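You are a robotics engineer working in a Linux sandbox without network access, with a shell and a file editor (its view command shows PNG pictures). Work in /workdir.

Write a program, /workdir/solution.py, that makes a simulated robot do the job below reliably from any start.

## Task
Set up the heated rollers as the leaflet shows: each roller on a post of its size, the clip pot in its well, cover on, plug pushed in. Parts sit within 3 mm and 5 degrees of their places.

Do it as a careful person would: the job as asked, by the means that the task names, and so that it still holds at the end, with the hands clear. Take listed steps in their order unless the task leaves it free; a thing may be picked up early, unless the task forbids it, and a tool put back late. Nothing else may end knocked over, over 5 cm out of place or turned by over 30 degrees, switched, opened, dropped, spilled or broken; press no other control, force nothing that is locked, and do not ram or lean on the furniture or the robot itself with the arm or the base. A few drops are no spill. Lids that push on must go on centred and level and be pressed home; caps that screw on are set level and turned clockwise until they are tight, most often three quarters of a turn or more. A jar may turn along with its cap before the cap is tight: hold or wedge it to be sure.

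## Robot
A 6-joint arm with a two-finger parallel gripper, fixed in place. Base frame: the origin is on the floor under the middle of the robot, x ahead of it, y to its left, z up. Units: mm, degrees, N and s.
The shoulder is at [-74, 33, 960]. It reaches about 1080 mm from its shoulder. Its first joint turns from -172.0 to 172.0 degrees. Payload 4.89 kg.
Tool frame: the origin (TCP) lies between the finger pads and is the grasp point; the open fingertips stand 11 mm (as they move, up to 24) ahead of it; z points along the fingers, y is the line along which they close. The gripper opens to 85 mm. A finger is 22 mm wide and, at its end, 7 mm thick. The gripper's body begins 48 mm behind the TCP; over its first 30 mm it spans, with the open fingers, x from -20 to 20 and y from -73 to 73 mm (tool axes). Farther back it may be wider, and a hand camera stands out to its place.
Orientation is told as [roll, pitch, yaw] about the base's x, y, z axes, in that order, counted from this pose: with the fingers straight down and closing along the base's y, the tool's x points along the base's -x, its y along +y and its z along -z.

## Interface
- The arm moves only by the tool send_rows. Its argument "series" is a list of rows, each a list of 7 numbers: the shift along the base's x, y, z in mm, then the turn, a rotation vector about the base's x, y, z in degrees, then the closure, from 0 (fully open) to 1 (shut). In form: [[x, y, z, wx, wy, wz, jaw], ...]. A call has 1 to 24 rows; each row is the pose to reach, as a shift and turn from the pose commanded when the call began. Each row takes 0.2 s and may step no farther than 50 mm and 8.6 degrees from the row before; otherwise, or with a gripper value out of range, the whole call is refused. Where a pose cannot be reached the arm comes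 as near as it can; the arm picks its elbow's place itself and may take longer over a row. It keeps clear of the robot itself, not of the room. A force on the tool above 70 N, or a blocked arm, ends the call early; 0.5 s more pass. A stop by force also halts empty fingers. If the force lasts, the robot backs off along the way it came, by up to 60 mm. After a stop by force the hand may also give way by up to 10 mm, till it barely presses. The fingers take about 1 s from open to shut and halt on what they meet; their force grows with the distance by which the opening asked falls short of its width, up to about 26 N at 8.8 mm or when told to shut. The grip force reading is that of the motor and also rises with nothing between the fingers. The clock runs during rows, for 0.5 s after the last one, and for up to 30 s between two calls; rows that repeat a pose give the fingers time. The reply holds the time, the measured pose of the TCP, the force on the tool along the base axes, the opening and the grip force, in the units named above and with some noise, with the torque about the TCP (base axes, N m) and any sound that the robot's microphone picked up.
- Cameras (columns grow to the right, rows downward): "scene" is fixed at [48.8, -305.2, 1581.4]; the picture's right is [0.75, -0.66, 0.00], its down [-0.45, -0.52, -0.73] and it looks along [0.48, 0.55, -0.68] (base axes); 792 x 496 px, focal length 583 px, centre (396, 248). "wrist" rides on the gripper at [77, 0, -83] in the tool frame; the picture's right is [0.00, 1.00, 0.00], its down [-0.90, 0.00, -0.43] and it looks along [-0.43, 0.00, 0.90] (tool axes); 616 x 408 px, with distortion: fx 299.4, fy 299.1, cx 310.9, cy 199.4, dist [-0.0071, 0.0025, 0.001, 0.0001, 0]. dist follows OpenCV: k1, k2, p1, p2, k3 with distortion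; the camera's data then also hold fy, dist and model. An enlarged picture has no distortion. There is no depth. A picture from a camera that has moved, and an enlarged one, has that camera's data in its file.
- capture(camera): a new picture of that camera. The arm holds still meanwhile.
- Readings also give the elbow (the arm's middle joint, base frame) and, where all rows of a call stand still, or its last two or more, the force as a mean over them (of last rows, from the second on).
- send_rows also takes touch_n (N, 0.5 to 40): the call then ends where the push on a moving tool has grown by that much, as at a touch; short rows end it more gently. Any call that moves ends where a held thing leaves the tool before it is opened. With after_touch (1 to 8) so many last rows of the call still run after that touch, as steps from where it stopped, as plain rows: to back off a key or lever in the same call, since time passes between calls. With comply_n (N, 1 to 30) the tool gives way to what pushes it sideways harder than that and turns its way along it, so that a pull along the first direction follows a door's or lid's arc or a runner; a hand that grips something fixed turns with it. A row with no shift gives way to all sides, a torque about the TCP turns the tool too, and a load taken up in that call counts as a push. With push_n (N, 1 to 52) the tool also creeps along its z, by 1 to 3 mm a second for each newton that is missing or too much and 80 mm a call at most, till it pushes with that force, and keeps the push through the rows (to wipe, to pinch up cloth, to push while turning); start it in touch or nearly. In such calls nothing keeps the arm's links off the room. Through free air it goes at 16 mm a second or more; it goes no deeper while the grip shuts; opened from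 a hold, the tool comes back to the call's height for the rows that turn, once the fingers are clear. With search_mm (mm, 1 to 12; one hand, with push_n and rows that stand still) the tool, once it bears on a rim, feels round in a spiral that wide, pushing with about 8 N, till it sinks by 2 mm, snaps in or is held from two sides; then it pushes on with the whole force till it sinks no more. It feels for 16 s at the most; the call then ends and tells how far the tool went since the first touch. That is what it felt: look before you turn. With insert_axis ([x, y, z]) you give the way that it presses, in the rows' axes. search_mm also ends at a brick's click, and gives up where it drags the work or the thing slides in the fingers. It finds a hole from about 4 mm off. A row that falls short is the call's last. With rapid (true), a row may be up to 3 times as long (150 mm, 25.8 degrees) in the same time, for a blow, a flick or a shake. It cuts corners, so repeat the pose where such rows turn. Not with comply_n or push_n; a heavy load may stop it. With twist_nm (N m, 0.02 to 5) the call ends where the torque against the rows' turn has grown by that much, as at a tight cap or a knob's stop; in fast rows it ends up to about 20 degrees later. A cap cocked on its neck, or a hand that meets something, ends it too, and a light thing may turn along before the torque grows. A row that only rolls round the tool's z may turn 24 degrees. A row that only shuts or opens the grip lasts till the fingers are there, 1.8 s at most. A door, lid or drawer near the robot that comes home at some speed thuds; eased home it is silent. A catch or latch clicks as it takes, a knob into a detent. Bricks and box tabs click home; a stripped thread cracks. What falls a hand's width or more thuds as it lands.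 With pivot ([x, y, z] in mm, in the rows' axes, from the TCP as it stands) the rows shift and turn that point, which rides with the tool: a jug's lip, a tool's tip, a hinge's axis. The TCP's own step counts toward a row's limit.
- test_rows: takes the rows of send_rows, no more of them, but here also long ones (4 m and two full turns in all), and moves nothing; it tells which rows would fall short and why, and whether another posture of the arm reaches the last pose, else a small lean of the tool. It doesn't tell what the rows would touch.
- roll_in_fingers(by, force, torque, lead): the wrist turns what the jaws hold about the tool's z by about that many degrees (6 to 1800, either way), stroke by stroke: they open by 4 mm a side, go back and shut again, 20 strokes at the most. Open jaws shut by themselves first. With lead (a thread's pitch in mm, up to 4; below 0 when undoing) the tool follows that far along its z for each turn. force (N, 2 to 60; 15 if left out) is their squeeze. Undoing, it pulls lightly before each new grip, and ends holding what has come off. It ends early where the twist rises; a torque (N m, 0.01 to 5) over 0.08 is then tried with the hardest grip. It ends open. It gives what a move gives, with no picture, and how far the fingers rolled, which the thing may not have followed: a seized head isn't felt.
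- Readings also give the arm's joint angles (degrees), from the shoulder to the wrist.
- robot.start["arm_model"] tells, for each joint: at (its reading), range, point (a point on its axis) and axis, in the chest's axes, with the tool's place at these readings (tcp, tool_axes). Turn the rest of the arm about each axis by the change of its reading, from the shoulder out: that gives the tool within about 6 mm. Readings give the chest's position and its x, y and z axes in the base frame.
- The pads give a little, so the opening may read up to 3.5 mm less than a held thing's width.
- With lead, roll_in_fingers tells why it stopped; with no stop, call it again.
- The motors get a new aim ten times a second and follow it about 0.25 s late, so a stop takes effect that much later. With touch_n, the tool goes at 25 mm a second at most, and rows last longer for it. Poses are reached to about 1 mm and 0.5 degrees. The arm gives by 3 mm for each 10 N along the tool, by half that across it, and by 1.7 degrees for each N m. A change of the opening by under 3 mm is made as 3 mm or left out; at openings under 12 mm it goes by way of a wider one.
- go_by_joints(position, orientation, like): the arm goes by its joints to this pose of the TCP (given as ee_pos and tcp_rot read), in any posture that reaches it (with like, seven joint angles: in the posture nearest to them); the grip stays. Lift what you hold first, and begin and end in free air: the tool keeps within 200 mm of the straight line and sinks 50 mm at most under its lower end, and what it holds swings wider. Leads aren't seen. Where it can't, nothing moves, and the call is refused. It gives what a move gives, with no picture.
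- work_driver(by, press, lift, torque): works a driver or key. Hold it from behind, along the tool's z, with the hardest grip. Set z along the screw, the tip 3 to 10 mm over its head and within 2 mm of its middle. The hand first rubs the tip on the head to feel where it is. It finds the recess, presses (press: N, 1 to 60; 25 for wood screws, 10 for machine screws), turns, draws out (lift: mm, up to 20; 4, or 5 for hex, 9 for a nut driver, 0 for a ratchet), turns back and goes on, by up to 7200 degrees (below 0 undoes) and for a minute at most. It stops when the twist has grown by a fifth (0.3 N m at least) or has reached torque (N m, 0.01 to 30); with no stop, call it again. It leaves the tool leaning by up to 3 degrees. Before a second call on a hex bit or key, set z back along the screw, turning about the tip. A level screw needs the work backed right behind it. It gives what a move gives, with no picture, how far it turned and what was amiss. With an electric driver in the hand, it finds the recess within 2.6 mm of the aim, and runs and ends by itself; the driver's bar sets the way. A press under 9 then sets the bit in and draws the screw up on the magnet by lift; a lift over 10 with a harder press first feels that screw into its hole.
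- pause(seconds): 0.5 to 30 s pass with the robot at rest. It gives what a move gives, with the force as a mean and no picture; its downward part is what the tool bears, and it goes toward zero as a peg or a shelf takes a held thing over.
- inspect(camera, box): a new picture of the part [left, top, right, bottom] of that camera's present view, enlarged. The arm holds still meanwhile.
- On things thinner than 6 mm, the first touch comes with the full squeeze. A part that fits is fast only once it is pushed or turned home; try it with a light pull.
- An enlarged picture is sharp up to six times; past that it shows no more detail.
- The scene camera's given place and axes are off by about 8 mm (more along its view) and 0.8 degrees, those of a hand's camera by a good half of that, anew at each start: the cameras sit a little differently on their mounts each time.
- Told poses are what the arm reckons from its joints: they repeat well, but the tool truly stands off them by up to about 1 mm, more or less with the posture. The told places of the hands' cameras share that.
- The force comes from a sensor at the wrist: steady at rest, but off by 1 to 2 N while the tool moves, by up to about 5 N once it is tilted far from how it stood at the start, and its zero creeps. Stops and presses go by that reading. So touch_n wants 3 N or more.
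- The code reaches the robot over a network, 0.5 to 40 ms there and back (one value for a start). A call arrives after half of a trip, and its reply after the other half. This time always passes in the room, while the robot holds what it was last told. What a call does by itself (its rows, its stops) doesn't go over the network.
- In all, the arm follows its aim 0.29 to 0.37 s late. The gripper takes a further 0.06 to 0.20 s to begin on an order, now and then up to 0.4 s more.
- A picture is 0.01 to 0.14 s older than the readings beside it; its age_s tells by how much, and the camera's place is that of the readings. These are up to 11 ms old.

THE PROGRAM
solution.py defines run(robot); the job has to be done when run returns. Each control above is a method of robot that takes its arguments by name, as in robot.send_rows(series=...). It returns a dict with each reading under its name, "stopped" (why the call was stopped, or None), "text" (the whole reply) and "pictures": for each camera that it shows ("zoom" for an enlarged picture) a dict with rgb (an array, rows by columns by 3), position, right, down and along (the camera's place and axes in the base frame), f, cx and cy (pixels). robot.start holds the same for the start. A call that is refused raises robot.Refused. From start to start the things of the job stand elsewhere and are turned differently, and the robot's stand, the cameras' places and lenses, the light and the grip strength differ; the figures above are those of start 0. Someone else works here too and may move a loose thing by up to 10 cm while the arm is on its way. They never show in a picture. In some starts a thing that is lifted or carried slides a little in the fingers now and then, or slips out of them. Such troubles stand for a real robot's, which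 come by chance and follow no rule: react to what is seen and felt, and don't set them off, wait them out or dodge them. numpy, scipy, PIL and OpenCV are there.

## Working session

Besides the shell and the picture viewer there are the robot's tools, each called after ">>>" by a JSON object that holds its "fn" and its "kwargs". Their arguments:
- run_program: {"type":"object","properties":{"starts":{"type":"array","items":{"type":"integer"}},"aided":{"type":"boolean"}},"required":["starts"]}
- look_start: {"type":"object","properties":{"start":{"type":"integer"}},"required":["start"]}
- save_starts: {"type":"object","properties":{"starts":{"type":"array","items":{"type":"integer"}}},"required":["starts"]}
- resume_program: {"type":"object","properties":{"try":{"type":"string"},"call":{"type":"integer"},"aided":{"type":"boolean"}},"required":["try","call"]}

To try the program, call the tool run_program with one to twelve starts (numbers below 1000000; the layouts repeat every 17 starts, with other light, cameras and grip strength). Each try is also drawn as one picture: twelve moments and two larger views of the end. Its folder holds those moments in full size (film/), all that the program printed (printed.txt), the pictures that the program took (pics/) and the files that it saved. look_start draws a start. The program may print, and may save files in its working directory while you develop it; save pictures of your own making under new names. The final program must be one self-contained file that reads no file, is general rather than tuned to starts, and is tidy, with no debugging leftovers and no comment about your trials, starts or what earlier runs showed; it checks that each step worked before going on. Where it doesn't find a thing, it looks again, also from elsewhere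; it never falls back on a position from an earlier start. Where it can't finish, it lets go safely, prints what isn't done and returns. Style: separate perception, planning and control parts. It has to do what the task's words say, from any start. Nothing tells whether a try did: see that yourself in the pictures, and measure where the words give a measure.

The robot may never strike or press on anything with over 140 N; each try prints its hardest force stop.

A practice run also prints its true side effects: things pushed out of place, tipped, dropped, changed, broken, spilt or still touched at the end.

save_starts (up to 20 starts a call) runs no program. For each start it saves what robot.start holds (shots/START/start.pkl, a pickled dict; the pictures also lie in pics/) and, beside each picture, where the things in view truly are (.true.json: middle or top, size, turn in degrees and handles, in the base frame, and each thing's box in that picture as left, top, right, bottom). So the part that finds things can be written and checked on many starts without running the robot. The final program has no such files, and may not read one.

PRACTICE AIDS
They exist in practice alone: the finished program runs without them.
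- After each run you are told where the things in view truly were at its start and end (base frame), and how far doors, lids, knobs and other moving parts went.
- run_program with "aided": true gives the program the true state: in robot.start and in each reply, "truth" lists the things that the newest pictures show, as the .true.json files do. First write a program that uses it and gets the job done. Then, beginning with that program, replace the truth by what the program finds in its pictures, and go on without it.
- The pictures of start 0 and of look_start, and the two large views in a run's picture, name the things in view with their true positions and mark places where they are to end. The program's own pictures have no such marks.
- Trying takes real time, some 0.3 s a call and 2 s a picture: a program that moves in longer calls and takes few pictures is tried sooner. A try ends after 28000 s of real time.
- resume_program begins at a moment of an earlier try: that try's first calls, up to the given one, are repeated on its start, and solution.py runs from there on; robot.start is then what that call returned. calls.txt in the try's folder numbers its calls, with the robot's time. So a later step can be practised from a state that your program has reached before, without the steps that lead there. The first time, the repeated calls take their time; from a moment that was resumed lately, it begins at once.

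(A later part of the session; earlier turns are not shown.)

```bash
cd /workdir && cat src/a_head.py src/e1_scene.py src/e2_grips.py
```

```text
"""Sets up a heated roller set: rollers on their posts, clip pot, cover, plug.

The file has five parts: the sizes of the things, geometry, perception, planning, and control
with the job itself. Lengths are in mm, angles in degrees, poses are 4 x 4 matrices.
"""
import copy
import itertools
import math
from contextlib import suppress
from dataclasses import dataclass, field, replace
from functools import cache, cached_property, partial

import cv2
import numpy as np
from scipy.spatial.transform import Rotation

# ======================================================================================
# The things
# ======================================================================================


@dataclass(frozen=True)
class Kind:
    """A kind of cylindrical part. Its frame: origin in the middle, z toward its top."""
    name: str
    count: int
    radius: float
    length: float
    hue: float
    hue_range: float
    saturation: float  # the least that still counts as its colour
    tint: tuple  # a mix of red, green and blue that is higher on it than on wood or grey


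LARGE = Kind("large roller", 4, 19.0, 62.0, 283.0, 36.0, 0.20, (0.5, -1.0, 0.5))
MEDIUM = Kind("medium roller", 4, 16.0, 62.0, 345.0, 25.0, 0.26, (0.5, -1.0, 0.5))
SMALL = Kind("small roller", 4, 12.5, 62.0, 168.0, 32.0, 0.25, (-1.0, 0.5, 0.5))
POT = Kind("clip pot", 1, 22.5, 60.0, 48.0, 16.0, 0.55, (0.0, 0.73, -1.0))
KINDS = (LARGE, MEDIUM, SMALL, POT)  # in the leaflet's order

RING_WIDTH = 4.0  # of the white rings at a roller's ends
LABEL = (-12.7, 10.0)  # where the pot's white label begins and ends along its axis

# Heater frame: origin on the table under its middle, x toward the well, y toward the large posts.
HEATER_HALF = (145.0, 78.0)
LEDGE_HEIGHT = 49.5
DECK_HALF = (141.2, 74.0)
DECK_HEIGHT = 58.0
DECK_EDGE_HEIGHT = 56.3
POST_HEIGHT = 107.0
POST_COLUMNS = (55.2, -0.8, -56.8, -112.8)
POST_ROWS = {LARGE: 46.3, MEDIUM: -2.7, SMALL: -47.6}
POST_TOP_RADII = {LARGE: 9.0, MEDIUM: 6.0, SMALL: 3.0}
WELL = (109.0, 0.0, 50.0)
INLET = (145.0, 30.0, 24.0)
INLET_HALF = (9.9, 5.3)


@dataclass(frozen=True)
class Seat:
    """Where the middle of a part of this kind belongs, in the heater's frame."""
    kind: Kind
    place: tuple


SEATS = (*(Seat(kind, (x, y, DECK_HEIGHT + kind.length / 2))
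           for kind, y in POST_ROWS.items() for x in POST_COLUMNS),
         Seat(POT, (*WELL[:2], WELL[2] + POT.length / 2)))

# Cover frame: origin in the middle of its rim, x along the handle.
COVER_HALF = (145.0, 78.0)
COVER_HEIGHT = 78.5
HANDLE_HALF = (35.0, 8.0, 12.25)

# Plug frame: origin in the middle of its body, x toward the nose.
PLUG_HALF = (15.0, 12.0, 8.5)
NOSE_HALF = (6.25, 8.5, 4.2)
NOSE_LENGTH = 13.0

MAT_HALF = (135.0, 130.0)
MAT_HEIGHT = 8.0

# Leaflet frame: origin in the middle of its foot, y the way it leans.
LEAFLET_SIZE = (420.0, 297.0)
LEAFLET_LEAN = 25.5

USUAL_TABLE_HEIGHT = 740.0  # only where the search begins; the height is then measured

FULL_OPENING = 85.0


class Trouble(Exception):
    """A step did not work; the job looks again and goes on from what it finds."""


class GiveUp(Exception):
    """The job cannot be finished."""


@dataclass(eq=False)
class Scene:
    """What is known of the things on the table."""
    heater: np.ndarray = None
    leaflet: np.ndarray = None
    mat: np.ndarray = None
    loose_cover: np.ndarray = None
    loose_plug: np.ndarray = None
    loose: list = field(default_factory=list)
    taken: list = field(default_factory=list)
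    covered: bool = False
    plugged: bool = False

    @property
    def table(self):
        return self.heater[2, 3]

    @property
    def seated(self):
        return [self.part_in(seat) for seat in self.taken]

    @property
    def parts(self):
        return self.loose + self.seated

    @property
    def cover_seat(self):
        return self.heater @ frame(Z * LEDGE_HEIGHT)

    @property
    def plug_seat(self):
        return self.heater @ level(np.add(INLET, X * PLUG_HALF[0]), 180)

    @property
    def cover_over_heater(self):
        return self.loose_cover is not None and Box(self.heater, (*HEATER_HALF, 300)).distance(
            self.loose_cover[:3, 3]) < 60

    @property
    def filled(self):
        return len(self.taken) == len(SEATS)

    def part_in(self, seat):
        return Part(seat.kind, self.heater @ frame(seat.place))

    def free_seats(self, kind):
        return [seat for seat in SEATS if seat.kind is kind and seat not in self.taken]

    def missing(self, kind):
        return kind.count - sum(part.kind is kind for part in self.parts)

    def on_heater(self, part):
        return bool(np.all(np.abs(carry(inverse(self.heater), part.centre)[:2]) < HEATER_HALF))

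    def support(self, point):
        """The height of what lies under this point."""
        for pose, half, height in ((self.heater, HEATER_HALF, DECK_HEIGHT),
                                   (self.mat, np.add(MAT_HALF, 4), MAT_HEIGHT)):
            if pose is not None and np.all(np.abs(carry(inverse(pose), point)[:2]) < half):
                return self.table + height
        return self.table

    def rested(self, part):
        """The part set exactly on what bears it, if it stands or lies flat there."""
        for axis in (Z * np.sign(part.axis[2]), unit(part.axis * (1, 1, 0))):
            height = self.support(part.centre) + depth_below(part.kind, axis)
            if angle_between(axis, part.axis) < 5 and abs(height - part.centre[2]) < 4.5:
                return replace(part, pose=axis_frame((*part.centre[:2], height), axis))
        return part

    def seat_of(self, part):
        """The free seat in which this part sits, or None."""
        return next((seat for seat in self.free_seats(part.kind) if part.tilt < 6
                     and np.linalg.norm(self.part_in(seat).centre - part.centre) < 4.5), None)

    def add(self, part):
        if seat := self.seat_of(part):
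            self.taken.append(seat)
        else:
            self.loose.append(self.rested(part))

    def in_front(self, part, eye):
        """The solids of the other parts that lie nearer to the eye than this one."""
        away = np.linalg.norm(part.centre - eye)
        return [other.solid for other in self.parts
                if np.linalg.norm(other.centre - eye) < away
                and np.linalg.norm(other.centre - part.centre) > part.kind.radius]

    def backdrop(self):
        """The leaflet with its stand, and the wall; as long as it is not found, more room."""
        width, height = LEAFLET_SIZE
        foot = self.leaflet
        if foot is None:
            foot, width = self.heater @ frame((-40, 205, 0)), width + 200
        sheet = foot @ frame(rotation=turn(-X * LEAFLET_LEAN)) @ frame((0, 50, height / 2))
        return [Box(sheet, (width / 2, 50, height / 2)),
                Box(self.heater @ frame((0, 900, 0)), (2000, 490, 2000))]

    def solids(self, without=None):
        """All that the arm must keep clear of, but for the table and the one part."""
        post = POST_HEIGHT - DECK_HEIGHT
        solids = [Box(self.heater, (*HEATER_HALF, DECK_HEIGHT)), *self.backdrop()]
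        solids += [Cylinder(self.heater @ frame(top - Z * post / 2), radius + 2, post)
                   for top, radius in post_tops()]
        solids += [part.solid for part in self.parts if part is not without]
        if self.mat is not None:
            solids.append(Box(self.mat, (*MAT_HALF, MAT_HEIGHT)))
        cover = self.cover_seat if self.covered else self.loose_cover
        if cover is not None:
            solids += [cover_shell(cover), cover_handle(cover)]
        return solids

    def free_spots(self, part, room):
        """Places on the mat and before the heater with so much room about them, nearest first."""
        spots = carry(self.heater, lattice(range(-120, 121, 60), (-150, -195), (0,)))
        if self.mat is not None:
            spots = np.concatenate([spots, carry(self.mat, lattice(
                span(90, 30), span(90, 30), (MAT_HEIGHT,)))])
        raised = spots[:, None] + Z * 60
        standing = [solid for solid in self.solids(part) if solid.pose is not self.mat]
        free = np.minimum(points_clearance(raised, np.zeros(1), standing, limit=room),
                          points_clearance(raised - Z * 45, np.zeros(1), standing, limit=room))
        away = np.linalg.norm(spots - part.centre, axis=1)
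        return [spots[i] for i in np.argsort(away) if free[i] >= room and away[i] > 40][:10]


@dataclass(eq=False)
class Grip:
    """A way to hold a thing: the tool's pose in the thing's frame, and how little it is liked."""
    tool: np.ndarray
    width: float
    cost: float = 0.0

    @staticmethod
    def at(tips, pointing, closing, width, cost=0.0):
        """The grip with the fingertips at this point, pointing this way."""
        rotation = np.stack([np.cross(closing, pointing), closing, pointing], 1)
        return Grip(frame(tips - pointing * fingertip_reach(width), rotation), width, cost)

    @property
    def slant(self):
        """The angle between the fingers and the thing's own down."""
        return angle_between(self.tool[:3, 2], -Z)


@dataclass(eq=False)
class Handling:
    """How a sort of thing is taken and carried."""
    name: str
    grips: list
    balls: np.ndarray  # that fill it, in its own frame
    outline: callable
    lift: float  # it goes straight up, and comes straight down, by so much
    approach: float = 70.0  # the open hand comes in and leaves so far along its fingers
    spare: float = 10.0  # the fingers open so much wider than it
    most_turn: float = 360.0
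    swing: float = 4.0  # how far it is apt to turn between the fingers


def as_balls(points, radius=0.0):
    return np.column_stack([points, np.full(len(points), radius)])


@cache
def part_handling(kind):
    """A part is gripped across its middle line, from any slant, or else from end to end."""
    body, width = Cylinder(np.eye(4), kind.radius, kind.length), 2 * kind.radius
    line = span(kind.length / 2 - 1, 1.0)[:, None] * Z
    grips = [Grip.at(X * bite, X, side * Z, kind.length, 8.0) for side in (1, -1) for bite in (8, 3)]
    for slant, height, bite in itertools.product(range(-165, 166, 15), (17, 8, 0, -8, -17),
                                                 (13, 8, 3)):
        pointing = turn(Y * slant) @ -Z
        grip = Grip.at(Z * height + pointing * bite, pointing, Y, width)
        across, _, deep = (fingertip_reach(width) * Z - carry(inverse(grip.tool), line)).T
        contact = np.sum((np.abs(across) < 10) & (deep > 1.5) & (deep < 35))
        if contact >= 14 and clearance(grip.tool[None], body_balls(width), [body])[0] > 4:
            grip.cost = 0.2 * abs(contact - 25) + 0.3 * max(0, 8 - bite) + 0.04 * abs(slant)
            grips.append(grip)
    core = np.linspace(-1, 1, 4)[:, None] * Z * (kind.length / 2 - kind.radius)
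    balls = np.concatenate([as_balls(core, kind.radius), as_balls(body.corners()[::2])])
    return Handling(kind.name, grips, balls, partial(part_outline, kind), 78.0)


@cache
def cover_handling():
    """The cover is gripped across its handle; slanted grips reach farther."""
    grips = []
    for yaw, slant in itertools.product((0, 180), range(-50, 51, 10)):
        _, closing, pointing = tool_rotation(yaw, slant).T
        level_part = pointing * (1, 1, 0)
        tips = Z * (COVER_HEIGHT + 5.5 + 11 * np.linalg.norm(level_part)) + 8 * level_part
        grips.append(Grip.at(tips, pointing, closing, 2 * HANDLE_HALF[1], 0.1 * abs(slant)))
    points = lattice(*(np.linspace(-half, half, round(half / 14)) for half in COVER_HALF),
                     (0, COVER_HEIGHT))
    return Handling("cover", grips, as_balls(points), cover_outline, 86.0, spare=48.0, swing=0.0)


@cache
def plug_handling():
    """The plug is gripped across its body. It is not turned far, lest its cord wind up."""
    grips = []
    for yaw, lean, (back, height) in itertools.product(
            (180, 0), (-40, -30, -20, -10, 0, 5, 7.5, 10, 15, 20), ((1.5, 2.5), (1.5, 7), (5, 6))):
        _, closing, pointing = tool_rotation(yaw, lean if yaw else -lean).T
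        tips = np.array([-back, 0, height - PLUG_HALF[2] + 11 * abs(pointing[0])])
        cost = 0.05 * abs(lean - 20) + 1.5 * height + (0 if yaw else 2)
        grips.append(Grip.at(tips, pointing, closing, 2 * PLUG_HALF[1], cost))
    points = lattice((-PLUG_HALF[0], 0, PLUG_HALF[0] + NOSE_LENGTH),
                     *((-half, half) for half in PLUG_HALF[1:]))
    return Handling("plug", grips, as_balls(points), plug_outline, 24.0, approach=32.0,
                    spare=14.0, most_turn=180.0)


@dataclass(eq=False)
class Move:
    """A thing taken by a grip from its origin to its target; `home` if that is where it belongs."""
    handling: Handling
    origin: np.ndarray
    grip: Grip
    target: np.ndarray
    cost: float
    home: bool = False
    part: Part = None

    @property
    def pick(self):
        return self.origin @ self.grip.tool

    @property
    def place(self):
        return self.target @ self.grip.tool

    @property
    def load(self):
        """Balls that fill the held thing, in the tool's frame."""
        balls = self.handling.balls
        return np.column_stack([carry(inverse(self.grip.tool), balls[:, :3]), balls[:, 3]])

    @property
    def opening(self):
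        return min(FULL_OPENING, self.grip.width + self.handling.spare)

    def above(self, pose):
        return shifted(pose, Z * self.handling.lift)

    def behind(self, pose):
        return pose @ frame(-Z * self.handling.approach)

    def drawn_back(self, distance):
        """The tool's pose with the thing so far short of its target along its own x."""
        return self.target @ frame(-X * distance) @ self.grip.tool
```

```bash
cd /workdir && cat src/e3_planner.py src/f_control.py
```

```text
LEAST_RUN_UP = 18.0  # the plug comes straight at the inlet for so far
SPINS = np.stack([level((0, 0, 0), spin) for spin in range(0, 360, 15)])
NO_LOAD = np.zeros((0, 4))


class Planner:
    """Chooses routes, viewpoints, grips and places that are in reach and clear of the scene."""

    def __init__(self, kinematics, camera, scene):
        self.kinematics, self.camera, self.scene = kinematics, camera, scene

    def room(self, poses, balls, solids):
        """For each pose, the least of the hand's room, the links' room and the joints' margin."""
        _, margin, links = self.kinematics.solve(poses)
        radii, floor = np.full(links.shape[1], Kinematics.LINK_RADIUS + 5), self.scene.table
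        return np.minimum.reduce([2 * margin, clearance(poses, balls, solids, floor),
                                  points_clearance(links, radii, solids, floor)])

    def wrist_angle(self, poses):
        return self.kinematics.solve(np.reshape(poses, (-1, 4, 4)))[0][:, 5]

    # ---- Routes and viewpoints

    def detours(self, start, goal):
        """Lists of waypoints, the shortest first: straight, over the top, round by the base."""
        yield [goal]
        heights = max(start[2, 3], goal[2, 3]) + np.array([0, 40, 90, 160])
        for height in heights:
            yield [shifted(pose, Z * (height - pose[2, 3])) for pose in (start, goal)] + [goal]
        straight = self.kinematics.between(start, goal, 4.0)
        for height, share, pull in itertools.product(heights, (0.5, 0.15, 0.85), (90, 200)):
            middle = straight[int(share * len(straight))]
            inward = unit((self.kinematics.origin - middle[:3, 3]) * (1, 1, 0))
            middle = shifted(middle, inward * pull + Z * (height - middle[2, 3]))
            yield [middle, goal]
            yield [shifted(start, Z * 40), middle, shifted(goal, Z * 40), goal]

    def route(self, start, goal, opening, load=NO_LOAD):
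        """Waypoints from start to goal for the hand and what it holds, or None."""
        balls, solids = np.concatenate([hand_balls(opening), load]), self.scene.solids()
        ends = self.room(np.stack([start, goal]), balls, solids) - 1.0
        for waypoints in self.detours(start, goal):
            legs = [leg for leg in itertools.pairwise([start, *waypoints]) if max(gap(*leg)) > 0.05]
            poses = np.concatenate([start[None], *(self.kinematics.between(*leg, 12) for leg in legs)])
            gained = (np.arange(len(poses)) * 1.5 - 4).clip(0)
            need = np.minimum(ends[0] + gained, ends[1] + gained[::-1]).clip(max=12)
            if np.all(self.room(poses, balls, solids) >= need):
                return [waypoint for _, waypoint in legs]
        return None

    def route_to_view(self, start, target, distance, bearing, slant, opening, load=NO_LOAD):
        """A route to where the camera looks at the target as nearly as may be as asked, or None.

        The bearing is the way from the target to the camera; the slant is told from straight down.
        """
        changes = lattice(span(180, 15), span(40, 8), (1.0, 0.88, 1.12, 1.3))
        changes = changes[np.argsort(np.abs(changes - (0, 0, 1)) @ (0.5, 1.0, 50.0))]
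        pitches = angle_between(self.camera[:3, 2], Z) - slant - changes[:, 1:2]
        poses = np.tile(np.eye(4), (len(changes), 1, 1))
        poses[:, :3, :3] = (turn((bearing + 180 + changes[:, :1]) * Z) @ turn(pitches * Y)
                            @ POINTING_DOWN)
        sight = self.camera[:3, 3] + self.camera[:3, 2] * distance * changes[:, 2:]
        poses[:, :3, 3] = target - np.einsum("nij,nj->ni", poses[:, :3, :3], sight)
        balls, solids = np.concatenate([hand_balls(opening), load]), self.scene.solids()
        for batch in np.array_split(poses, 16):
            free = (self.room(batch, balls, solids) > 18) & (batch[:, 2, 3] > self.scene.table + 110)
            for pose in batch[free][:3]:
                route = self.route(start, pose, opening, load)
                if route is not None:
                    return route
        return None

    # ---- Taking and putting

    def rate(self, poses, width, handling, solids, need):
        """The cost of closing or opening the fingers at each pose; infinite with too little room.

        The open hand moves along its fingers, the closed hand straight up or down.
        """
        room = np.where(poses[:, 2, 2] < -0.25, 7.0, -np.inf)
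        stages = [(share * handling.approach, 0, width + handling.spare)
                  for share in (0, 1, 0.17, 0.35, 0.6)]
        stages += [(0, share * handling.lift, width) for share in (0, 1, 0.2, 0.45, 0.7)]
        for back, up, opening in stages:
            alive = np.flatnonzero(room >= need)
            if len(alive):
                moved = frame(Z * up) @ poses[alive] @ frame(-Z * back)
                room[alive] = np.minimum(room[alive], self.room(moved, hand_balls(opening), solids))
        tilt = np.degrees(np.arccos(np.clip(-poses[:, 2, 2], -1, 1)))
        stretch = (14 - self.kinematics.solve(poses)[1]).clip(0)
        return np.where(room >= need, 7 - room + 0.03 * tilt + 0.15 * stretch, np.inf)

    def best_target(self, start, handling, grip, targets, solids, need):
        """The target at which a thing in this grip is best put down, and the cost of that."""
        poses = targets @ grip.tool
        turned = np.abs(self.wrist_angle(poses) - self.wrist_angle(start))
        costs = (self.rate(poses, grip.width, handling, solids, need) + 0.012 * turned
                 + np.linspace(0, 1, len(poses)))
        costs[turned > handling.most_turn] = np.inf
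        return targets[costs.argmin()], costs.min()

    def best_move(self, start, handling, origins, targets, solids, need):
        """The best way to take a thing to one of the targets, or None.

        The origins are all the poses that the thing may be said to have, if it is round.
        """
        picks = []
        for width in {grip.width for grip in handling.grips}:
            grips = [grip for grip in handling.grips if grip.width == width]
            poses = np.concatenate([origins @ grip.tool for grip in grips])
            costs = (self.rate(poses, width, handling, solids, need)
                     + 0.008 * np.abs(self.wrist_angle(poses) - self.wrist_angle(start)))
            picks += [(row.min() + grip.cost, origins[row.argmin()], grip)
                      for grip, row in zip(grips, costs.reshape(len(grips), -1))]
        best, least = None, np.inf
        for cost, origin, grip in sorted(picks, key=lambda pick: pick[0]):
            if len(targets) and cost + 1 < least:
                target, more = self.best_target(origin @ grip.tool, handling, grip, targets, solids,
                                                need)
                if cost + more < least:
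                    best, least = Move(handling, origin, grip, target, cost + more), cost + more
        return best

    def seat_targets(self, kind):
        """The poses of the free seats over which no loose part lies."""
        loose = [part.solid for part in self.scene.loose]
        poses = [self.scene.part_in(seat).pose for seat in self.scene.free_seats(kind)]
        return np.array([pose @ spin for pose in poses if clearance(
            np.stack([pose, shifted(pose, Z * 50)]), part_handling(kind).balls, loose).min() > 1
                         for spin in SPINS])

    def part_move(self, start, part, aim, need):
        """A move that seats the part, stands it on a free spot or lays it there; or None."""
        kind, handling = part.kind, part_handling(part.kind)
        if aim == "seat":
            most_slant, targets = 20, self.seat_targets(kind)
        elif aim == "stand":
            most_slant, targets = 80, np.array([
                frame(spot + Z * kind.length / 2) @ spin
                for spot in self.scene.free_spots(part, 52) for spin in SPINS])
        else:
            most_slant, targets = 180, np.array([
                axis_frame(spot + Z * kind.radius,
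                           turn(Z * swing) @ ((self.kinematics.origin - spot) * (1, 1, 0))) @ spin
                for spot in self.scene.free_spots(part, 66)[:4] for swing in (0, 50, -50)
                for spin in SPINS])
        handling = replace(handling, grips=[g for g in handling.grips if g.slant < most_slant])
        move = self.best_move(start, handling, part.pose @ SPINS, targets, self.scene.solids(part),
                              need)
        return move and replace(move, home=aim == "seat", part=part)

    def next_part_move(self, start, kind, only=None):
        """The next move toward a seat of this kind; what lies in the way is moved first."""
        loose = self.scene.loose
        wanted = [part for part in loose if part.kind is kind]
        fallen = [part for part in loose if self.scene.on_heater(part)]
        near = [part for part in loose if part not in wanted and any(
            np.linalg.norm(part.centre - other.centre) < 100 for other in fallen + wanted)]
        rounds = [(fallen, 2.0), (fallen, 0.5), (wanted, 2.0), (wanted, 0.8), (near, 1.0),
                  (fallen + wanted, -2.0)]
        for (parts, need), aim in itertools.product(rounds, ("seat", "stand", "lay")):
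            moves = [self.part_move(start, part, aim, need) for part in parts
                     if only in (None, part) and (aim != "seat" or part.kind is kind)]
            if any(moves):
                return min(filter(None, moves), key=lambda move: move.cost)
        return None

    def cover_move(self, start):
        """If the handle cannot be reached squarely, the closing fingers turn the cover a little."""
        scene, handling = self.scene, cover_handling()
        others = replace(scene, loose_cover=None).solids()
        for twist in (0, 15, -15, 30, -30, 42, -42):
            origin = nudged(scene.loose_cover, (0, 0, 0, 0, 0, twist))
            if twist == 0 or clearance(origin[None], handling.balls, others)[0] > 5:
                move = self.best_move(start, handling, origin[None], scene.cover_seat @ SPINS[::12],
                                      [*others, cover_shell(origin)], 1.5)
                if move:
                    return replace(move, home=True)
        return None

    def plug_move(self, start):
        """A move to the inlet, or else to a place beside it from which fewer moves are left."""
        scene, handling, solids = self.scene, plug_handling(), self.scene.solids()
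        run_up = nudged(scene.plug_seat, (-LEAST_RUN_UP, 0, 0, 0, 0, 0))
        handling = replace(handling, grips=[grip for grip in handling.grips if self.room(
            (run_up @ grip.tool)[None], hand_balls(grip.width), solids)[0] > 2])
        rests = [scene.heater @ level((INLET[0] + away, INLET[1] + aside, PLUG_HALF[2]), 180 + swing)
                 for swing, aside, away in lattice((0, 45, 90), (-30, -70), (60, 80, 105))]
        targets = scene.plug_seat[None]
        for moves_after in range(4):
            move = self.best_move(start, handling, scene.loose_plug[None], targets, solids, 1.5)
            if move:
                return replace(move, home=moves_after == 0)
            targets = np.array([rest for rest in rests
                                if self.best_move(start, handling, rest[None], targets, solids, 2.0)])
            handling = plug_handling()
        return None

    def run_up(self, move):
        """The tool's pose from which the plug comes at the inlet: as far back as is in reach."""
        poses = np.stack([move.drawn_back(run) for run in (70, 50, 30, LEAST_RUN_UP)])
        room = self.room(poses, hand_balls(move.grip.width), self.scene.solids())
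        return poses[np.argmax(np.append(room[:-1] > 2, True))]

    def way_out(self, start):
        """A pose to which the empty hand can back out from among the things."""
        poses = np.stack([start @ frame(-Z * 70), shifted(start, Z * 70), start @ frame(-Z * 30),
                          start])
        return poses[np.argmax(np.append(self.kinematics.solve(poses)[1][:-1] > 0, True))]


# ======================================================================================
# Control
# ======================================================================================

class Hand:
    """Sends motions to the robot and keeps its latest readings."""

    def __init__(self, robot, kinematics):
        self.robot = robot
        self.kinematics = kinematics
        self.reading = robot.start
        self.closure = 0.0
        self.sounds = []

    @property
    def pose(self):
        turned = Rotation.from_euler("xyz", self.reading["tcp_rot"], degrees=True).as_matrix()
        return frame(self.reading["ee_pos"], turned @ POINTING_DOWN)

    @property
    def opening(self):
        return float(np.clip(self.reading["gripper_width"], 0, FULL_OPENING))

    @property
    def force(self):
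        return np.array(self.reading.get("mean force", self.reading["force"]), float)

    def send(self, rows, **options):
        series = [[*map(float, row), self.closure] for row in rows]
        self.reading = self.robot.send_rows(series=series, **options)
        self.sounds += [line for line in self.reading["text"].splitlines() if "heard" in line]
        return self.reading["stopped"]

    def follow(self, poses, **options):
        """Goes through the poses, one to a row. Returns why it stopped early, or None."""
        base = self.pose
        for first in range(0, len(poses), 21):
            chunk = poses[first:first + 21]
            rows = [[*(pose[:3, 3] - base[:3, 3]), *turn_vector(pose[:3, :3] @ base[:3, :3].T)]
                    for pose in chunk]
            stopped = self.send(rows, **options)
            if stopped:
                return stopped
            if "out of reach" in self.reading["text"]:
                return "out of reach"
            base = chunk[-1]
        return None

    def move(self, *waypoints, step=45.0):
        """Moves through free air, pausing at each waypoint so that no corner is cut."""
        poses, last = [], self.pose
        for pose in waypoints:
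            poses += [*self.kinematics.between(last, pose, step, 8.0), pose]
            last = pose
        stopped = self.follow(poses)
        if stopped:
            raise Trouble(f"a move ended early ({stopped})")

    def settle(self, pose, tolerance=0.45):
        """Takes out what is left between the arm's pose and the one asked."""
        for _ in range(3):
            distance, angle = gap(self.pose, pose)
            if distance < tolerance and angle < 0.3:
                break
            self.move(pose)

    def feel(self, goal, touch, step=5.0):
        """Moves straight toward the goal until it is there or meets a push of so many newtons."""
        poses = [*self.kinematics.between(self.pose, goal, step, 3.0), goal]
        stopped = self.follow(poses, touch_n=touch)
        if stopped and "as much as was asked" not in stopped:
            raise Trouble(f"a move ended early ({stopped})")
        return bool(stopped)

    def search(self, direction, push=8.0, width=5.0):
        """Feels round on a rim, pushing this way, until the held thing sinks in."""
        self.send([np.zeros(6)] * 2, push_n=push, search_mm=width,
                  insert_axis=[float(v) for v in direction])

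    def short_of(self, goal, direction):
        return float((goal[:3, 3] - self.pose[:3, 3]) @ direction)

    def holds(self, width):
        return -4.0 < self.opening - width < 2.5

    def aim_fingers(self, opening):
        """Sets the opening that the fingers take during the next motion."""
        self.closure = float(np.clip(1 - opening / FULL_OPENING, 0, 1))

    def set_fingers(self, opening):
        self.aim_fingers(opening)
        self.send([np.zeros(6)])

    def picture(self, camera="wrist", box=None):
        if box is None:
            return self.robot.capture(camera=camera)["pictures"][camera]
        return self.robot.inspect(camera=camera, box=[int(v) for v in box])["pictures"]["zoom"]
```

```bash
cd /workdir && cat src/g_scout.py
```

```text
class Pilot:
    """Takes the hand, with what it holds, along planned routes, and takes pictures."""

    def __init__(self, robot, scene):
        kinematics = Kinematics(robot.start)
        self.hand = Hand(robot, kinematics)
        self.mount = Mount()
        self.lens = View(robot.start["pictures"]["wrist"], self.mount)
        self.planner = Planner(kinematics, inverse(self.hand.pose) @ self.lens.told, scene)
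        self.held = None  # the move under way, while its thing is in the fingers

    @property
    def bulk(self):
        """The opening and the load to plan for."""
        if self.held:
            return self.held.grip.width, self.held.load
        return max(self.hand.opening, FULL_OPENING * (1 - self.hand.closure)), NO_LOAD

    def go(self, route):
        if route is None:
            raise Trouble("there is no free way for the hand")
        self.hand.move(*route)

    def travel(self, goal):
        self.go(self.planner.route(self.hand.pose, goal, *self.bulk))

    def snap(self, point=None, zoom=1.0):
        """A view from where the hand is; with a point, enlarged about that point."""
        box = None
        if point is not None:
            local = carry(inverse(self.hand.pose @ self.planner.camera), point)
            half = self.lens.size / (2 * zoom)
            middle = np.clip(self.lens.centre + self.lens.focal * local[:2] / local[2], half,
                             self.lens.size - half)
            box = [*(middle - half), *(middle + half)]
        return View(self.hand.picture("wrist", box), self.mount, self.hand.pose, self.hand.opening)

    def look_at(self, point, distance, bearing, slant, zoom=None):
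        if not self.held:
            self.hand.aim_fingers(FULL_OPENING)
        self.go(self.planner.route_to_view(self.hand.pose, point, distance, bearing, slant,
                                           *self.bulk))
        return self.snap(point, zoom) if zoom else self.snap()


class Scout:
    """Takes the camera to where it can see, and keeps the scene up to date."""

    # Where to look, one place after the other, in the heater's frame.
    PART_PLACES = ((-320, 30), (-40, -30), (-330, -150), (-400, 150), (0, -170), (230, 30))
    END_PLACES = ((270, 0), (420, 20), (240, 170), (260, -160), (0, -120), (-300, 0))

    def __init__(self, pilot, scene):
        self.pilot, self.scene = pilot, scene
        self.fresh = False  # nothing was handled since the last survey

    def place(self, x, y, z=0.0):
        return carry(self.scene.heater, (x, y, z))

    def look_from_front(self, point, distance, aside=0.0, slant=20.0):
        return self.pilot.look_at(point, distance, yaw_of(self.scene.heater) - 90 + aside, slant)

    def look_round(self, point):
        return [self.look_from_front(point, *wish) for wish in ((420, 10), (400, 80), (400, -50, 10))]

    # ---- The heater

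    def heater_guesses(self):
        """Where the scene camera shows something like the heater; then all round the robot."""
        base = self.pilot.planner.kinematics.origin * (1, 1, 0) + Z * USUAL_TABLE_HEIGHT
        for _ in range(2):
            view = View(self.pilot.hand.picture("scene"), Mount())
            for pose, _ in search_heater(view, base + X * 240, 900, range(0, 360, 4), 6.0, 3):
                outward = pose[:3, 3] - base
                if 300 < np.linalg.norm(outward) < 950:
                    yield pose if pose[:3, 1] @ outward > 0 else pose @ SPINS[12]
        for bearing in (0, 35, 70, -35, -70):
            yield level(base + turn(Z * bearing) @ X * 580, bearing - 90)

    def locate_heater(self):
        """Finds the heater and the camera's mount. Gives the views that showed it."""
        scene = self.scene
        for scene.heater in self.heater_guesses():
            try:
                views = [self.look_from_front(self.place(0, 0, 70), 390)]
            except Trouble:
                continue
            first = find_heater(views[0], self.place(0, 0), 260, range(0, 360, 4), rise=10)
            if first is None:
                continue
            scene.heater = first
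            views += [self.look_from_front(self.place(0, 0, 70), 350, *wish)
                      for wish in ((-80, 30), (80, 10))]
            guesses = [find_heater(view, first[:3, 3], 60, yaw_of(first) + span(8, 4), rise=10)
                       for view in views]
            if all(guess is not None for guess in guesses):
                scene.heater, share = calibrate(views, guesses)
                if share > 0.55:
                    return views
        raise GiveUp("the heater was not found")

    def first_look(self):
        scene = self.scene
        near = self.locate_heater()
        end = self.look_from_front(self.place(*self.END_PLACES[0], 50), 450, -20, 15)
        around = self.look_round(self.place(*self.PART_PLACES[0], 35))
        scene.heater, share = calibrate([*near, end, *around], [scene.heater] * 7)
        if share < 0.45:
            raise Trouble("the heater was moved")
        scene.mat = find_mat(around, scene.heater)
        scene.leaflet = find_leaflet(near + around, scene.heater)
        self.note_cover(end, self.place(330, 0))
        self.survey(first_views=around)

    def track_heater(self, view):
        """Whether the view shows the heater about where it was. If so, notes just where."""
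        scene = self.scene
        pose, share = fit_heater(view, scene.heater, scene.taken, scene.covered)
        if share > 0.4:
            scene.heater = pose
        return share > 0.4

    def review_heater(self):
        """Looks at the heater from above, and seeks it if it was moved. Gives the view."""
        scene = self.scene
        for distance, aside, slant in ((330, 0, 15), (400, 70, 10), (400, -70, 10), (480, 0, 5)):
            view = self.look_from_front(self.place(0, 0, 70), distance, aside, slant)
            if self.track_heater(view):
                return view
            found = find_heater(view, self.place(0, 0), 200, yaw_of(scene.heater) + span(60, 3),
                                scene.taken, scene.covered)
            if found is not None:
                scene.heater = found
                return view
        raise Trouble("the heater is not to be seen")

    # ---- The rollers and the pot

    def check_seats(self):
        """Forgets the seated parts that two views from above show to be gone."""
        scene, view = self.scene, self.review_heater()
        gone = [seat for seat in scene.taken if is_gone(scene.part_in(seat), view)]
        if gone:
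            view = self.look_from_front(self.place(*gone[0].place), 280, 60, 10)
            scene.taken = [seat for seat in scene.taken
                           if seat not in gone or not is_gone(scene.part_in(seat), view)]

    def survey(self, about=None, first_views=None):
        """Checks the loose parts, beginning about this point, and looks on until none is missing."""
        scene = self.scene
        places = [self.place(*place) for place in self.PART_PLACES]
        if about is not None:
            places.insert(0, about * (1, 1, 0) + Z * scene.table)
        for place in places:
            views, first_views = first_views or self.look_round(place + Z * 35), None
            scene.loose = [part for part in scene.loose if np.linalg.norm(part.centre - place) > 240
                           or verdict_on(part, views, scene.parts) is not False]
            zone = place + lattice(span(320, 8), span(320, 8), (16, 38, 62, 90, 120))
            zone = zone[points_clearance(zone[:, None], np.zeros(1), scene.backdrop()) > 0]
            for kind in filter(scene.missing, KINDS):
                for part in find_parts(kind, views, scene.missing(kind), scene.parts, zone,
                                       scene.table):
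                    scene.add(part)
            if not any(map(scene.missing, KINDS)):
                break
        self.fresh = True

    def examine(self, part):
        """Looks at a part from close by, until it is sure how it lies and which end is its top."""
        scene = self.scene
        side = self.pilot.planner.kinematics.origin - part.centre
        if part.tilt > 5:
            side = part.axis * (-1 if part.tilt < 60 else np.sign(part.axis[:2] @ side[:2]))
        alike = [other for other in scene.parts if other.kind is part.kind and other is not part]
        views, found = [], None
        for aside in (40, -40, 100, -100):
            views.append(self.pilot.look_at(part.centre, 220, bearing_of(side) + aside, 38, 1.6))
            if len(views) > 1:
                found = part_near(Evidence(part.kind, views, alike), part.centre, scene.table)
                if found is None or found.top_evidence > 150:
                    break
        scene.loose.remove(part)
        if found is None:
            raise Trouble(f"a {part.kind.name} is not where it was seen")
        scene.add(replace(found, examined=True))

    def sight_part(self, part):
        """Looks from where the hand is at the part and its neighbours. Gives the part as seen."""
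        scene, view = self.scene, self.pilot.snap()
        near = [other for other in scene.loose if np.linalg.norm(other.centre - part.centre) < 110]
        seen = {other: follow_part(view.hiding(scene.in_front(other, view.eye)), other)
                for other in near}
        verdicts = {other: verdict_on(seen[other], [view], scene.parts) for other in near}
        gone = [other for other in near if verdicts[other] is False and seen[other].score < 0.6]
        if seen[part].score < (0.42 if verdicts[part] else 0.6):
            scene.loose.remove(part)
            raise Trouble(f"a {part.kind.name} is not where it was seen")
        for other in near:
            if other is part or (seen[other].score > 0.6 and verdicts[other]):
                scene.loose[scene.loose.index(other)] = seen[other]
        known = [other.solid for other in scene.parts] + scene.backdrop()[:1]
        if not self.fresh and (gone or stray_colour(view, part.centre, known) > 150):
            raise Trouble("things about the part were moved")
        return seen[part]

    def confirm_part(self, part):
        """Checks that the part just released sits in its seat, and notes that."""
        scene, view = self.scene, self.pilot.snap()
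        seen = fit_part(part.kind, [view.hiding(scene.in_front(part, view.eye))], part.pose,
                        (1.5, 1.5, 3, 2, 2, 0), (4, 2, 1.5))
        if seen.score < 0.45 or gap(seen.pose, part.pose)[0] > 3 or seen.tilt > 4:
            raise Trouble(f"a {part.kind.name} does not sit in its place")
        scene.add(part)

    # ---- The cover and the plug

    def note_cover(self, view, about):
        pose, share = search_cover(view, about, 260)
        self.scene.loose_cover = pose if share > 0.5 else None
        return share > 0.5

    def find_cover(self):
        """Looks for the cover on the table; if it was lost from sight, on the heater first."""
        scene = self.scene
        places = [self.place(*place) for place in self.END_PLACES]
        if scene.loose_cover is None:
            if self.cover_is_on([self.review_heater()]):
                return
            places.insert(0, self.place(0, 0))
        else:
            places.insert(0, scene.loose_cover[:3, 3] * (1, 1, 0) + Z * scene.table)
        for place in places:
            views = [self.look_from_front(place + Z * 50, 420, 0, 15)]
            if self.note_cover(views[0], place) and not scene.cover_over_heater:
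                return
            views += [self.look_from_front(place + Z * 100, 380, aside) for aside in (70, -60)]
            if self.cover_is_on(views):
                return
            pose, share = search_tilted_cover(views, place)
            if share > 0.4:
                scene.loose_cover = pose
                return
        raise Trouble("the cover is not to be seen")

    def find_plug(self):
        scene = self.scene
        places = [self.place(*place) for place in ((220, 110), *self.END_PLACES[:4])]
        if scene.loose_plug is not None:
            places.insert(0, scene.loose_plug[:3, 3] - Z * PLUG_HALF[2])
        for place in places:
            pose, share = search_plug(self.look_from_front(place, 300, 45, 15), place, 170)
            if share > 0.6:
                scene.loose_plug = pose
                return
        raise Trouble("the plug is not to be seen")

    def sight_thing(self, move, pose):
        """Looks from where the hand is at the cover or the plug. Gives its pose as seen."""
        view = self.pilot.snap()
        seen, share = fit_outline([view], move.handling.outline, pose, (5, 5, 1, 0, 0, 4),
                                  (10, 5, 2.5, 1.5))
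        if share < 0.35:
            raise Trouble(f"the {move.handling.name} is not where it was seen")
        return toward_expected(view, seen, pose, move.pick[:3, 3], 2.0)

    def check_hold(self, view, move):
        """Notes how the thing now sits in the fingers; it may have slid or swung between them."""
        pose, share = fit_held(view, move.handling.outline, view.tool @ inverse(move.grip.tool),
                               move.handling.swing)
        if share < 0.35:
            raise Trouble(f"the {move.handling.name} has shifted in the fingers")
        move.grip = Grip(inverse(pose) @ view.tool, move.grip.width)

    def cover_is_on(self, views):
        """Whether the views show the cover level in its seat. Notes that."""
        scene = self.scene
        pose, share = fit_outline(views, cover_outline, scene.cover_seat, (2, 2, 3, 1, 2, 1),
                                  (6, 3, 2))
        distance, angle = gap(pose, scene.cover_seat)
        scene.covered = bool(share > 0.4 and distance < 3 and angle < 1.5)
        return scene.covered

    def look_at_inlet(self):
        view = self.pilot.look_at(self.place(*INLET) + Z * 40, 290, yaw_of(self.scene.heater) - 25, 38)
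        if not self.track_heater(view):
            self.review_heater()
        return view

    def plug_is_in(self):
        """Whether the plug's body is seen to lie against the heater. Notes that."""
        scene, view = self.scene, self.look_at_inlet()
        pose, share = fit_outline([view], partial(plug_outline, with_nose=False), scene.plug_seat,
                                  (4, 2, 0.3, 0, 0, 3), (6, 3, 1.5))
        scene.plugged = bool(share > 0.35 and gap(pose, scene.plug_seat)[0] < 3)
        return scene.plugged
```

```bash
cd /workdir && cat src/h_job.py src/d_arm.py
```

```text
class Job:
    """The steps of the leaflet, each of them checked, and the ways back from a step that failed."""

    MOST_TROUBLES = 24
    MOST_STEPS = 150

    def __init__(self, robot):
        self.mishaps = (Trouble, robot.Refused, np.linalg.LinAlgError, cv2.error)
        self.scene = Scene()
        self.pilot = Pilot(robot, self.scene)
        self.hand, self.planner = self.pilot.hand, self.pilot.planner
        self.scout = Scout(self.pilot, self.scene)
        self.begun = False
        self.upset = False

    def run(self):
        troubles = 0
        for _ in range(self.MOST_STEPS):
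            step = self.next_step()
            if step is None:
                return
            try:
                step()
            except self.mishaps as trouble:
                print(f"Looking again: {trouble}.")
                self.upset, troubles = self.begun, troubles + 1
                if troubles > self.MOST_TROUBLES:
                    break
        raise GiveUp("too many steps failed")

    def next_step(self):
        if not self.begun:
            return self.begin
        if self.upset:
            return self.recover
        for kind in KINDS:
            if self.scene.free_seats(kind):
                return partial(self.bring_part, kind)
        if not self.scene.covered:
            return self.put_cover_on
        return None if self.scene.plugged else self.plug_in

    def left_to_do(self):
        scene = self.scene
        left = [f"{len(scene.free_seats(kind))} x {kind.name}" for kind in KINDS
                if scene.free_seats(kind)]
        return left + ["cover"] * (not scene.covered) + ["plug"] * (not scene.plugged)

    # ---- The steps

    def begin(self):
        self.scout.first_look()
        self.begun = True

    def bring_part(self, kind):
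        """One move toward seating a part of this kind."""
        move = self.planner.next_part_move(self.hand.pose, kind)
        if move is None:
            raise Trouble(f"no {kind.name} can be taken")
        part = move.part
        if not (part.examined or part.plainly_standing):
            self.scout.examine(part)
            return
        self.approach(move)
        part = self.scout.sight_part(part)
        move = self.planner.next_part_move(self.hand.pose, kind, only=part)
        if move is None:
            return
        self.take(move)
        if move.home:
            self.lower_home(move, POST_HEIGHT - DECK_HEIGHT + 8)
            self.release(move)
            self.scout.confirm_part(Part(kind, move.target))
        else:
            self.set_down(move, move.place)
            self.scene.add(Part(part.kind, move.target))

    def put_cover_on(self):
        scene, scout = self.scene, self.scout
        scout.find_cover()
        if scene.covered:
            return
        if not scene.cover_over_heater:
            scout.check_seats()
        if not scene.filled:
            raise Trouble("a part has left its place")
        move = self.planned(self.planner.cover_move)
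        self.approach(move)
        scene.loose_cover = scout.sight_thing(move, scene.loose_cover)
        move = self.planned(self.planner.cover_move)
        self.take(move)
        self.lower_home(move, 20.0)
        self.hand.feel(shifted(self.hand.pose, -Z * 4), 10.0, 1.0)
        self.release(move)
        if not scout.cover_is_on([self.pilot.snap()]):
            raise Trouble("the cover does not sit in its place")

    def plug_in(self):
        scene, scout = self.scene, self.scout
        if scout.plug_is_in():
            return
        scout.find_plug()
        move = self.planned(self.planner.plug_move)
        self.approach(move)
        scene.loose_plug = scout.sight_thing(move, scene.loose_plug)
        move = self.planned(self.planner.plug_move)
        self.take(move)
        if move.home:
            self.push_home(move)
            self.release(move)
        else:
            self.set_down(move, move.place)
            scene.loose_plug = move.target

    def recover(self):
        """Empties the hand and, while there are parts to seat, brings them up to date."""
        about = self.hand.pose[:3, 3]
        self.empty_hand()
        if not self.scene.filled:
            self.scout.check_seats()
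            self.scout.survey(about)
        self.upset = False

    # ---- Taking and putting

    def planned(self, plan):
        move = plan(self.hand.pose)
        if move is None:
            raise Trouble("the next thing is out of reach")
        return move

    def approach(self, move):
        self.hand.aim_fingers(move.opening)
        self.pilot.travel(move.behind(move.pick))

    def take(self, move):
        hand, name = self.hand, move.handling.name
        if max(gap(hand.pose, move.behind(move.pick))) > 0.8:
            self.approach(move)
        self.scout.fresh = False
        if move.part:
            self.scene.loose.remove(move.part)
        if hand.feel(move.pick, 6.0) and gap(hand.pose, move.pick)[0] > 2.5:
            raise Trouble(f"the fingers met something on their way to the {name}")
        hand.set_fingers(0.0)
        if not hand.holds(move.grip.width):
            raise Trouble(f"the fingers did not close on the {name}")
        if move.handling.name == "cover":
            self.scene.loose_cover = None
        self.pilot.held = move
        hand.move(move.above(move.pick))

    def release(self, move):
        self.hand.set_fingers(move.opening)
        self.pilot.held = None
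        self.hand.move(move.behind(self.hand.pose))

    def set_down(self, move, pose):
        """Brings the tool down to this pose, or to where the thing touches, and lets go."""
        self.pilot.travel(move.above(pose))
        self.hand.feel(shifted(pose, -Z * 3), 4.0, 4.0)
        self.release(move)

    def line_up(self, move):
        """Checks the hold and the heater from over the seat. False if the heater was moved."""
        scene, view = self.scene, self.pilot.snap()
        self.scout.check_hold(view, move)
        if move.part:
            view = view.hiding([Part(move.part.kind, view.tool @ inverse(move.grip.tool)).solid])
        seat = inverse(scene.heater) @ move.target
        in_place = self.scout.track_heater(view)
        if not in_place:
            self.scout.review_heater()
        move.target, cost = self.planner.best_target(
            self.hand.pose, move.handling, move.grip,
            scene.heater @ seat @ (SPINS if move.part else SPINS[:1]), scene.solids(), 0.0)
        if cost == np.inf:
            raise Trouble(f"the {move.handling.name} cannot be put home in this grip")
        return in_place

    def lower_home(self, move, free_height):
        """Lowers the thing into its seat, feeling its way for the last stretch."""
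        hand = self.hand
        for attempt in range(4):
            self.pilot.travel(move.above(move.place))
            if not self.line_up(move):
                continue
            if max(gap(hand.pose, move.above(move.place))) > 3:
                continue
            hand.move(shifted(move.place, Z * free_height))
            hand.feel(shifted(move.place, -Z * 2), 7.0)
            if attempt and hand.short_of(move.place, -Z) > 2.5:
                hand.search(-Z)
            if hand.short_of(move.place, -Z) <= 2.5:
                return
            hand.move(move.above(move.place))
        raise Trouble(f"the {move.handling.name} does not go home")

    def push_home(self, move):
        """Pushes the plug into the inlet until it snaps."""
        hand, inward = self.hand, move.target[:3, 0]
        for attempt in range(3):
            self.pilot.travel(self.planner.run_up(move))
            self.scout.check_hold(self.pilot.snap(), move)
            hand.feel(move.drawn_back(LEAST_RUN_UP), 6.0)
            hand.settle(move.drawn_back(LEAST_RUN_UP))
            hand.sounds.clear()
            hand.feel(move.drawn_back(NOSE_LENGTH - 6), 10.0, 2.0)
            if attempt and hand.short_of(move.place, inward) > NOSE_LENGTH - 3:
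                hand.search(inward, width=3.0)
            if hand.short_of(move.place, inward) <= NOSE_LENGTH - 3:
                for beyond in (2.0, 4.0, 7.0):
                    hand.feel(move.drawn_back(-beyond), 25.0, 1.5)
                    if any("snap" in sound for sound in hand.sounds):
                        return
            hand.move(move.drawn_back(LEAST_RUN_UP + 4))
        raise Trouble("the plug does not snap in")

    def empty_hand(self):
        """Puts what the fingers hold back where it came from, and backs away."""
        hand, move = self.hand, self.pilot.held
        if move and hand.holds(move.grip.width):
            self.set_down(move, move.pick)
            return
        self.pilot.held = None
        if hand.closure == 1:
            hand.set_fingers(max(hand.opening + 10, 15))
        if hand.pose[2, 3] < self.scene.table + 200:
            hand.move(self.planner.way_out(hand.pose))

    def let_go(self):
        """Leaves nothing in the fingers, and the hand clear of the things."""
        hand = self.hand
        with suppress(*self.mishaps):
            if self.begun:
                self.empty_hand()
        with suppress(*self.mishaps):
            if self.pilot.held:
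                hand.feel(shifted(hand.pose, -Z * (hand.pose[2, 3] - self.scene.table)), 4.0)
                self.release(self.pilot.held)


def run(robot):
    job = Job(robot)
    try:
        job.run()
    except GiveUp as reason:
        job.let_go()
        print(f"Not done, as {reason}: {', '.join(job.left_to_do())}.")
    else:
        print("Done: rollers and pot seated, cover on, plug in.")


# ======================================================================================
# Planning
# ======================================================================================

class Kinematics:
    """Closed-form joint angles of the arm, elbow up, for many tool poses at once."""

    LINK_RADIUS = 54.0

    def __init__(self, start):
        model = start["arm_model"]
        points = np.array(model["point"], float)
        side = np.array(model["axis"][1], float)
        flat = points - np.outer((points - points[0]) @ side, side)
        self.origin = np.array(start["chest position"], float) + points[0]
        self.upper_arm = np.linalg.norm(flat[3] - flat[1])
        self.forearm = np.linalg.norm(flat[4] - flat[3])
        self.offset = (points[5] - points[0]) @ side
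        tool_z = np.array(model["tool_axes"], float)[2]
        from_wrist = np.array(model["tcp"], float) - points[5]
        self.hand = from_wrist @ tool_z
        self.wrist = np.linalg.norm(from_wrist - self.hand * tool_z)

    def solve(self, poses):
        """Joint angles (n x 6), the margin to the nearest limit, and balls that fill the links."""
        x, z = poses[:, :3, 0], poses[:, :3, 2]
        centre = poses[:, :3, 3] - self.hand * z - self.origin
        radius = np.maximum(np.hypot(centre[:, 0], centre[:, 1]), self.offset + 1)
        swing = np.arctan2(centre[:, 1], centre[:, 0]) - np.arcsin(self.offset / radius)
        out = np.stack([np.cos(swing), np.sin(swing), 0 * swing], 1)
        side = np.cross(Z, out)
        link = unit(np.cross(z, side))
        knee = centre - self.wrist * link - self.offset * side
        ahead, up = (knee * out).sum(1), knee[:, 2]
        a, b = self.upper_arm, self.forearm
        elbow = np.arccos(np.clip((ahead ** 2 + up ** 2 - a * a - b * b) / (2 * a * b), -1, 1))
        shoulder = np.arctan2(ahead, up) - np.arctan2(b * np.sin(elbow), a + b * np.cos(elbow))
        link_angle = np.arctan2(link[:, 2], (link * out).sum(1))
        joints = np.degrees(np.stack([
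            swing, shoulder, elbow, shoulder + elbow + link_angle,
            np.arccos(np.clip((z * side).sum(1), -1, 1)),
            np.arctan2((np.cross(x, link) * z).sum(1), -(link * x).sum(1))], 1))
        low = np.array([-165, -60, 12, 15, 25, -170])
        high = np.array([165, 105, 150, 215, 155, 170])
        margin = np.minimum(joints - low, high - joints).min(1)
        bend = a * (np.sin(shoulder)[:, None] * out + np.cos(shoulder)[:, None] * Z)
        balls = [bend + (knee - bend) * t + 7 * side for t in (0, 0.2, 0.4, 0.6, 0.8, 1)]
        balls += [knee - 25 * side, knee + 70 * side, knee + self.offset * side,
                  knee + self.offset * side - 25 * link, centre - 45 * link, centre,
                  centre - 25 * z, centre + 50 * z]
        return joints, margin, np.stack(balls, 1) + self.origin

    def between(self, start, goal, step=15.0, swing=6.0):
        """Poses from start (left out) to goal, turning the way round that the wrist allows."""
        joints = self.solve(np.stack([start, goal]))[0]
        leans = [turn_onto(-Z, pose[:3, 2]) for pose in (start, goal)]
        yaws = [yaw_of(lean.T @ pose[:3, :3] @ POINTING_DOWN)
                for lean, pose in zip(leans, (start, goal))]
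        expected = np.diff(joints[:, 0] - joints[:, 5])[0]
        spin = expected + wrap(yaws[1] - yaws[0] - expected)
        lean, other = (turn_vector(lean) @ turn(Z * yaw) for lean, yaw in zip(leans, yaws))
        shift = goal[:3, 3] - start[:3, 3]
        count = max(1, math.ceil(np.linalg.norm(shift) / step),
                    math.ceil((abs(spin) + np.linalg.norm(other - lean)) / swing))
        t = np.arange(1, count + 1)[:, None] / count
        poses = np.tile(np.eye(4), (count, 1, 1))
        poses[:, :3, 3] = start[:3, 3] + t * shift
        poses[:, :3, :3] = (turn((yaws[0] + t * spin) * Z) @ turn(lean + t * (other - lean))
                            @ POINTING_DOWN)
        return poses


def clearance(poses, balls, solids, floor=None, limit=40.0):
    """For each pose, the least distance (up to limit) from its balls to the solids and floor."""
    points = balls[:, :3] @ poses[:, :3, :3].transpose(0, 2, 1) + poses[:, None, :3, 3]
    return points_clearance(points, balls[:, 3], solids, floor, limit)


def points_clearance(points, radii, solids, floor=None, limit=40.0):
    room = np.full(points.shape[:2], limit)
    radii = np.broadcast_to(radii, room.shape)
    if floor is not None:
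        room = np.minimum(room, points[..., 2] - radii - floor)
    low, high = points.min(0), points.max(0)
    for solid in solids:
        centre = solid.pose[:3, 3]
        apart = np.linalg.norm(np.clip(centre, low, high) - centre, axis=1)
        near = np.flatnonzero(apart - radii[0] < solid.extent + limit)
        if len(near):
            room[:, near] = np.minimum(room[:, near],
                                       solid.distance(points[:, near]) - radii[:, near])
    return room.min(1)
```

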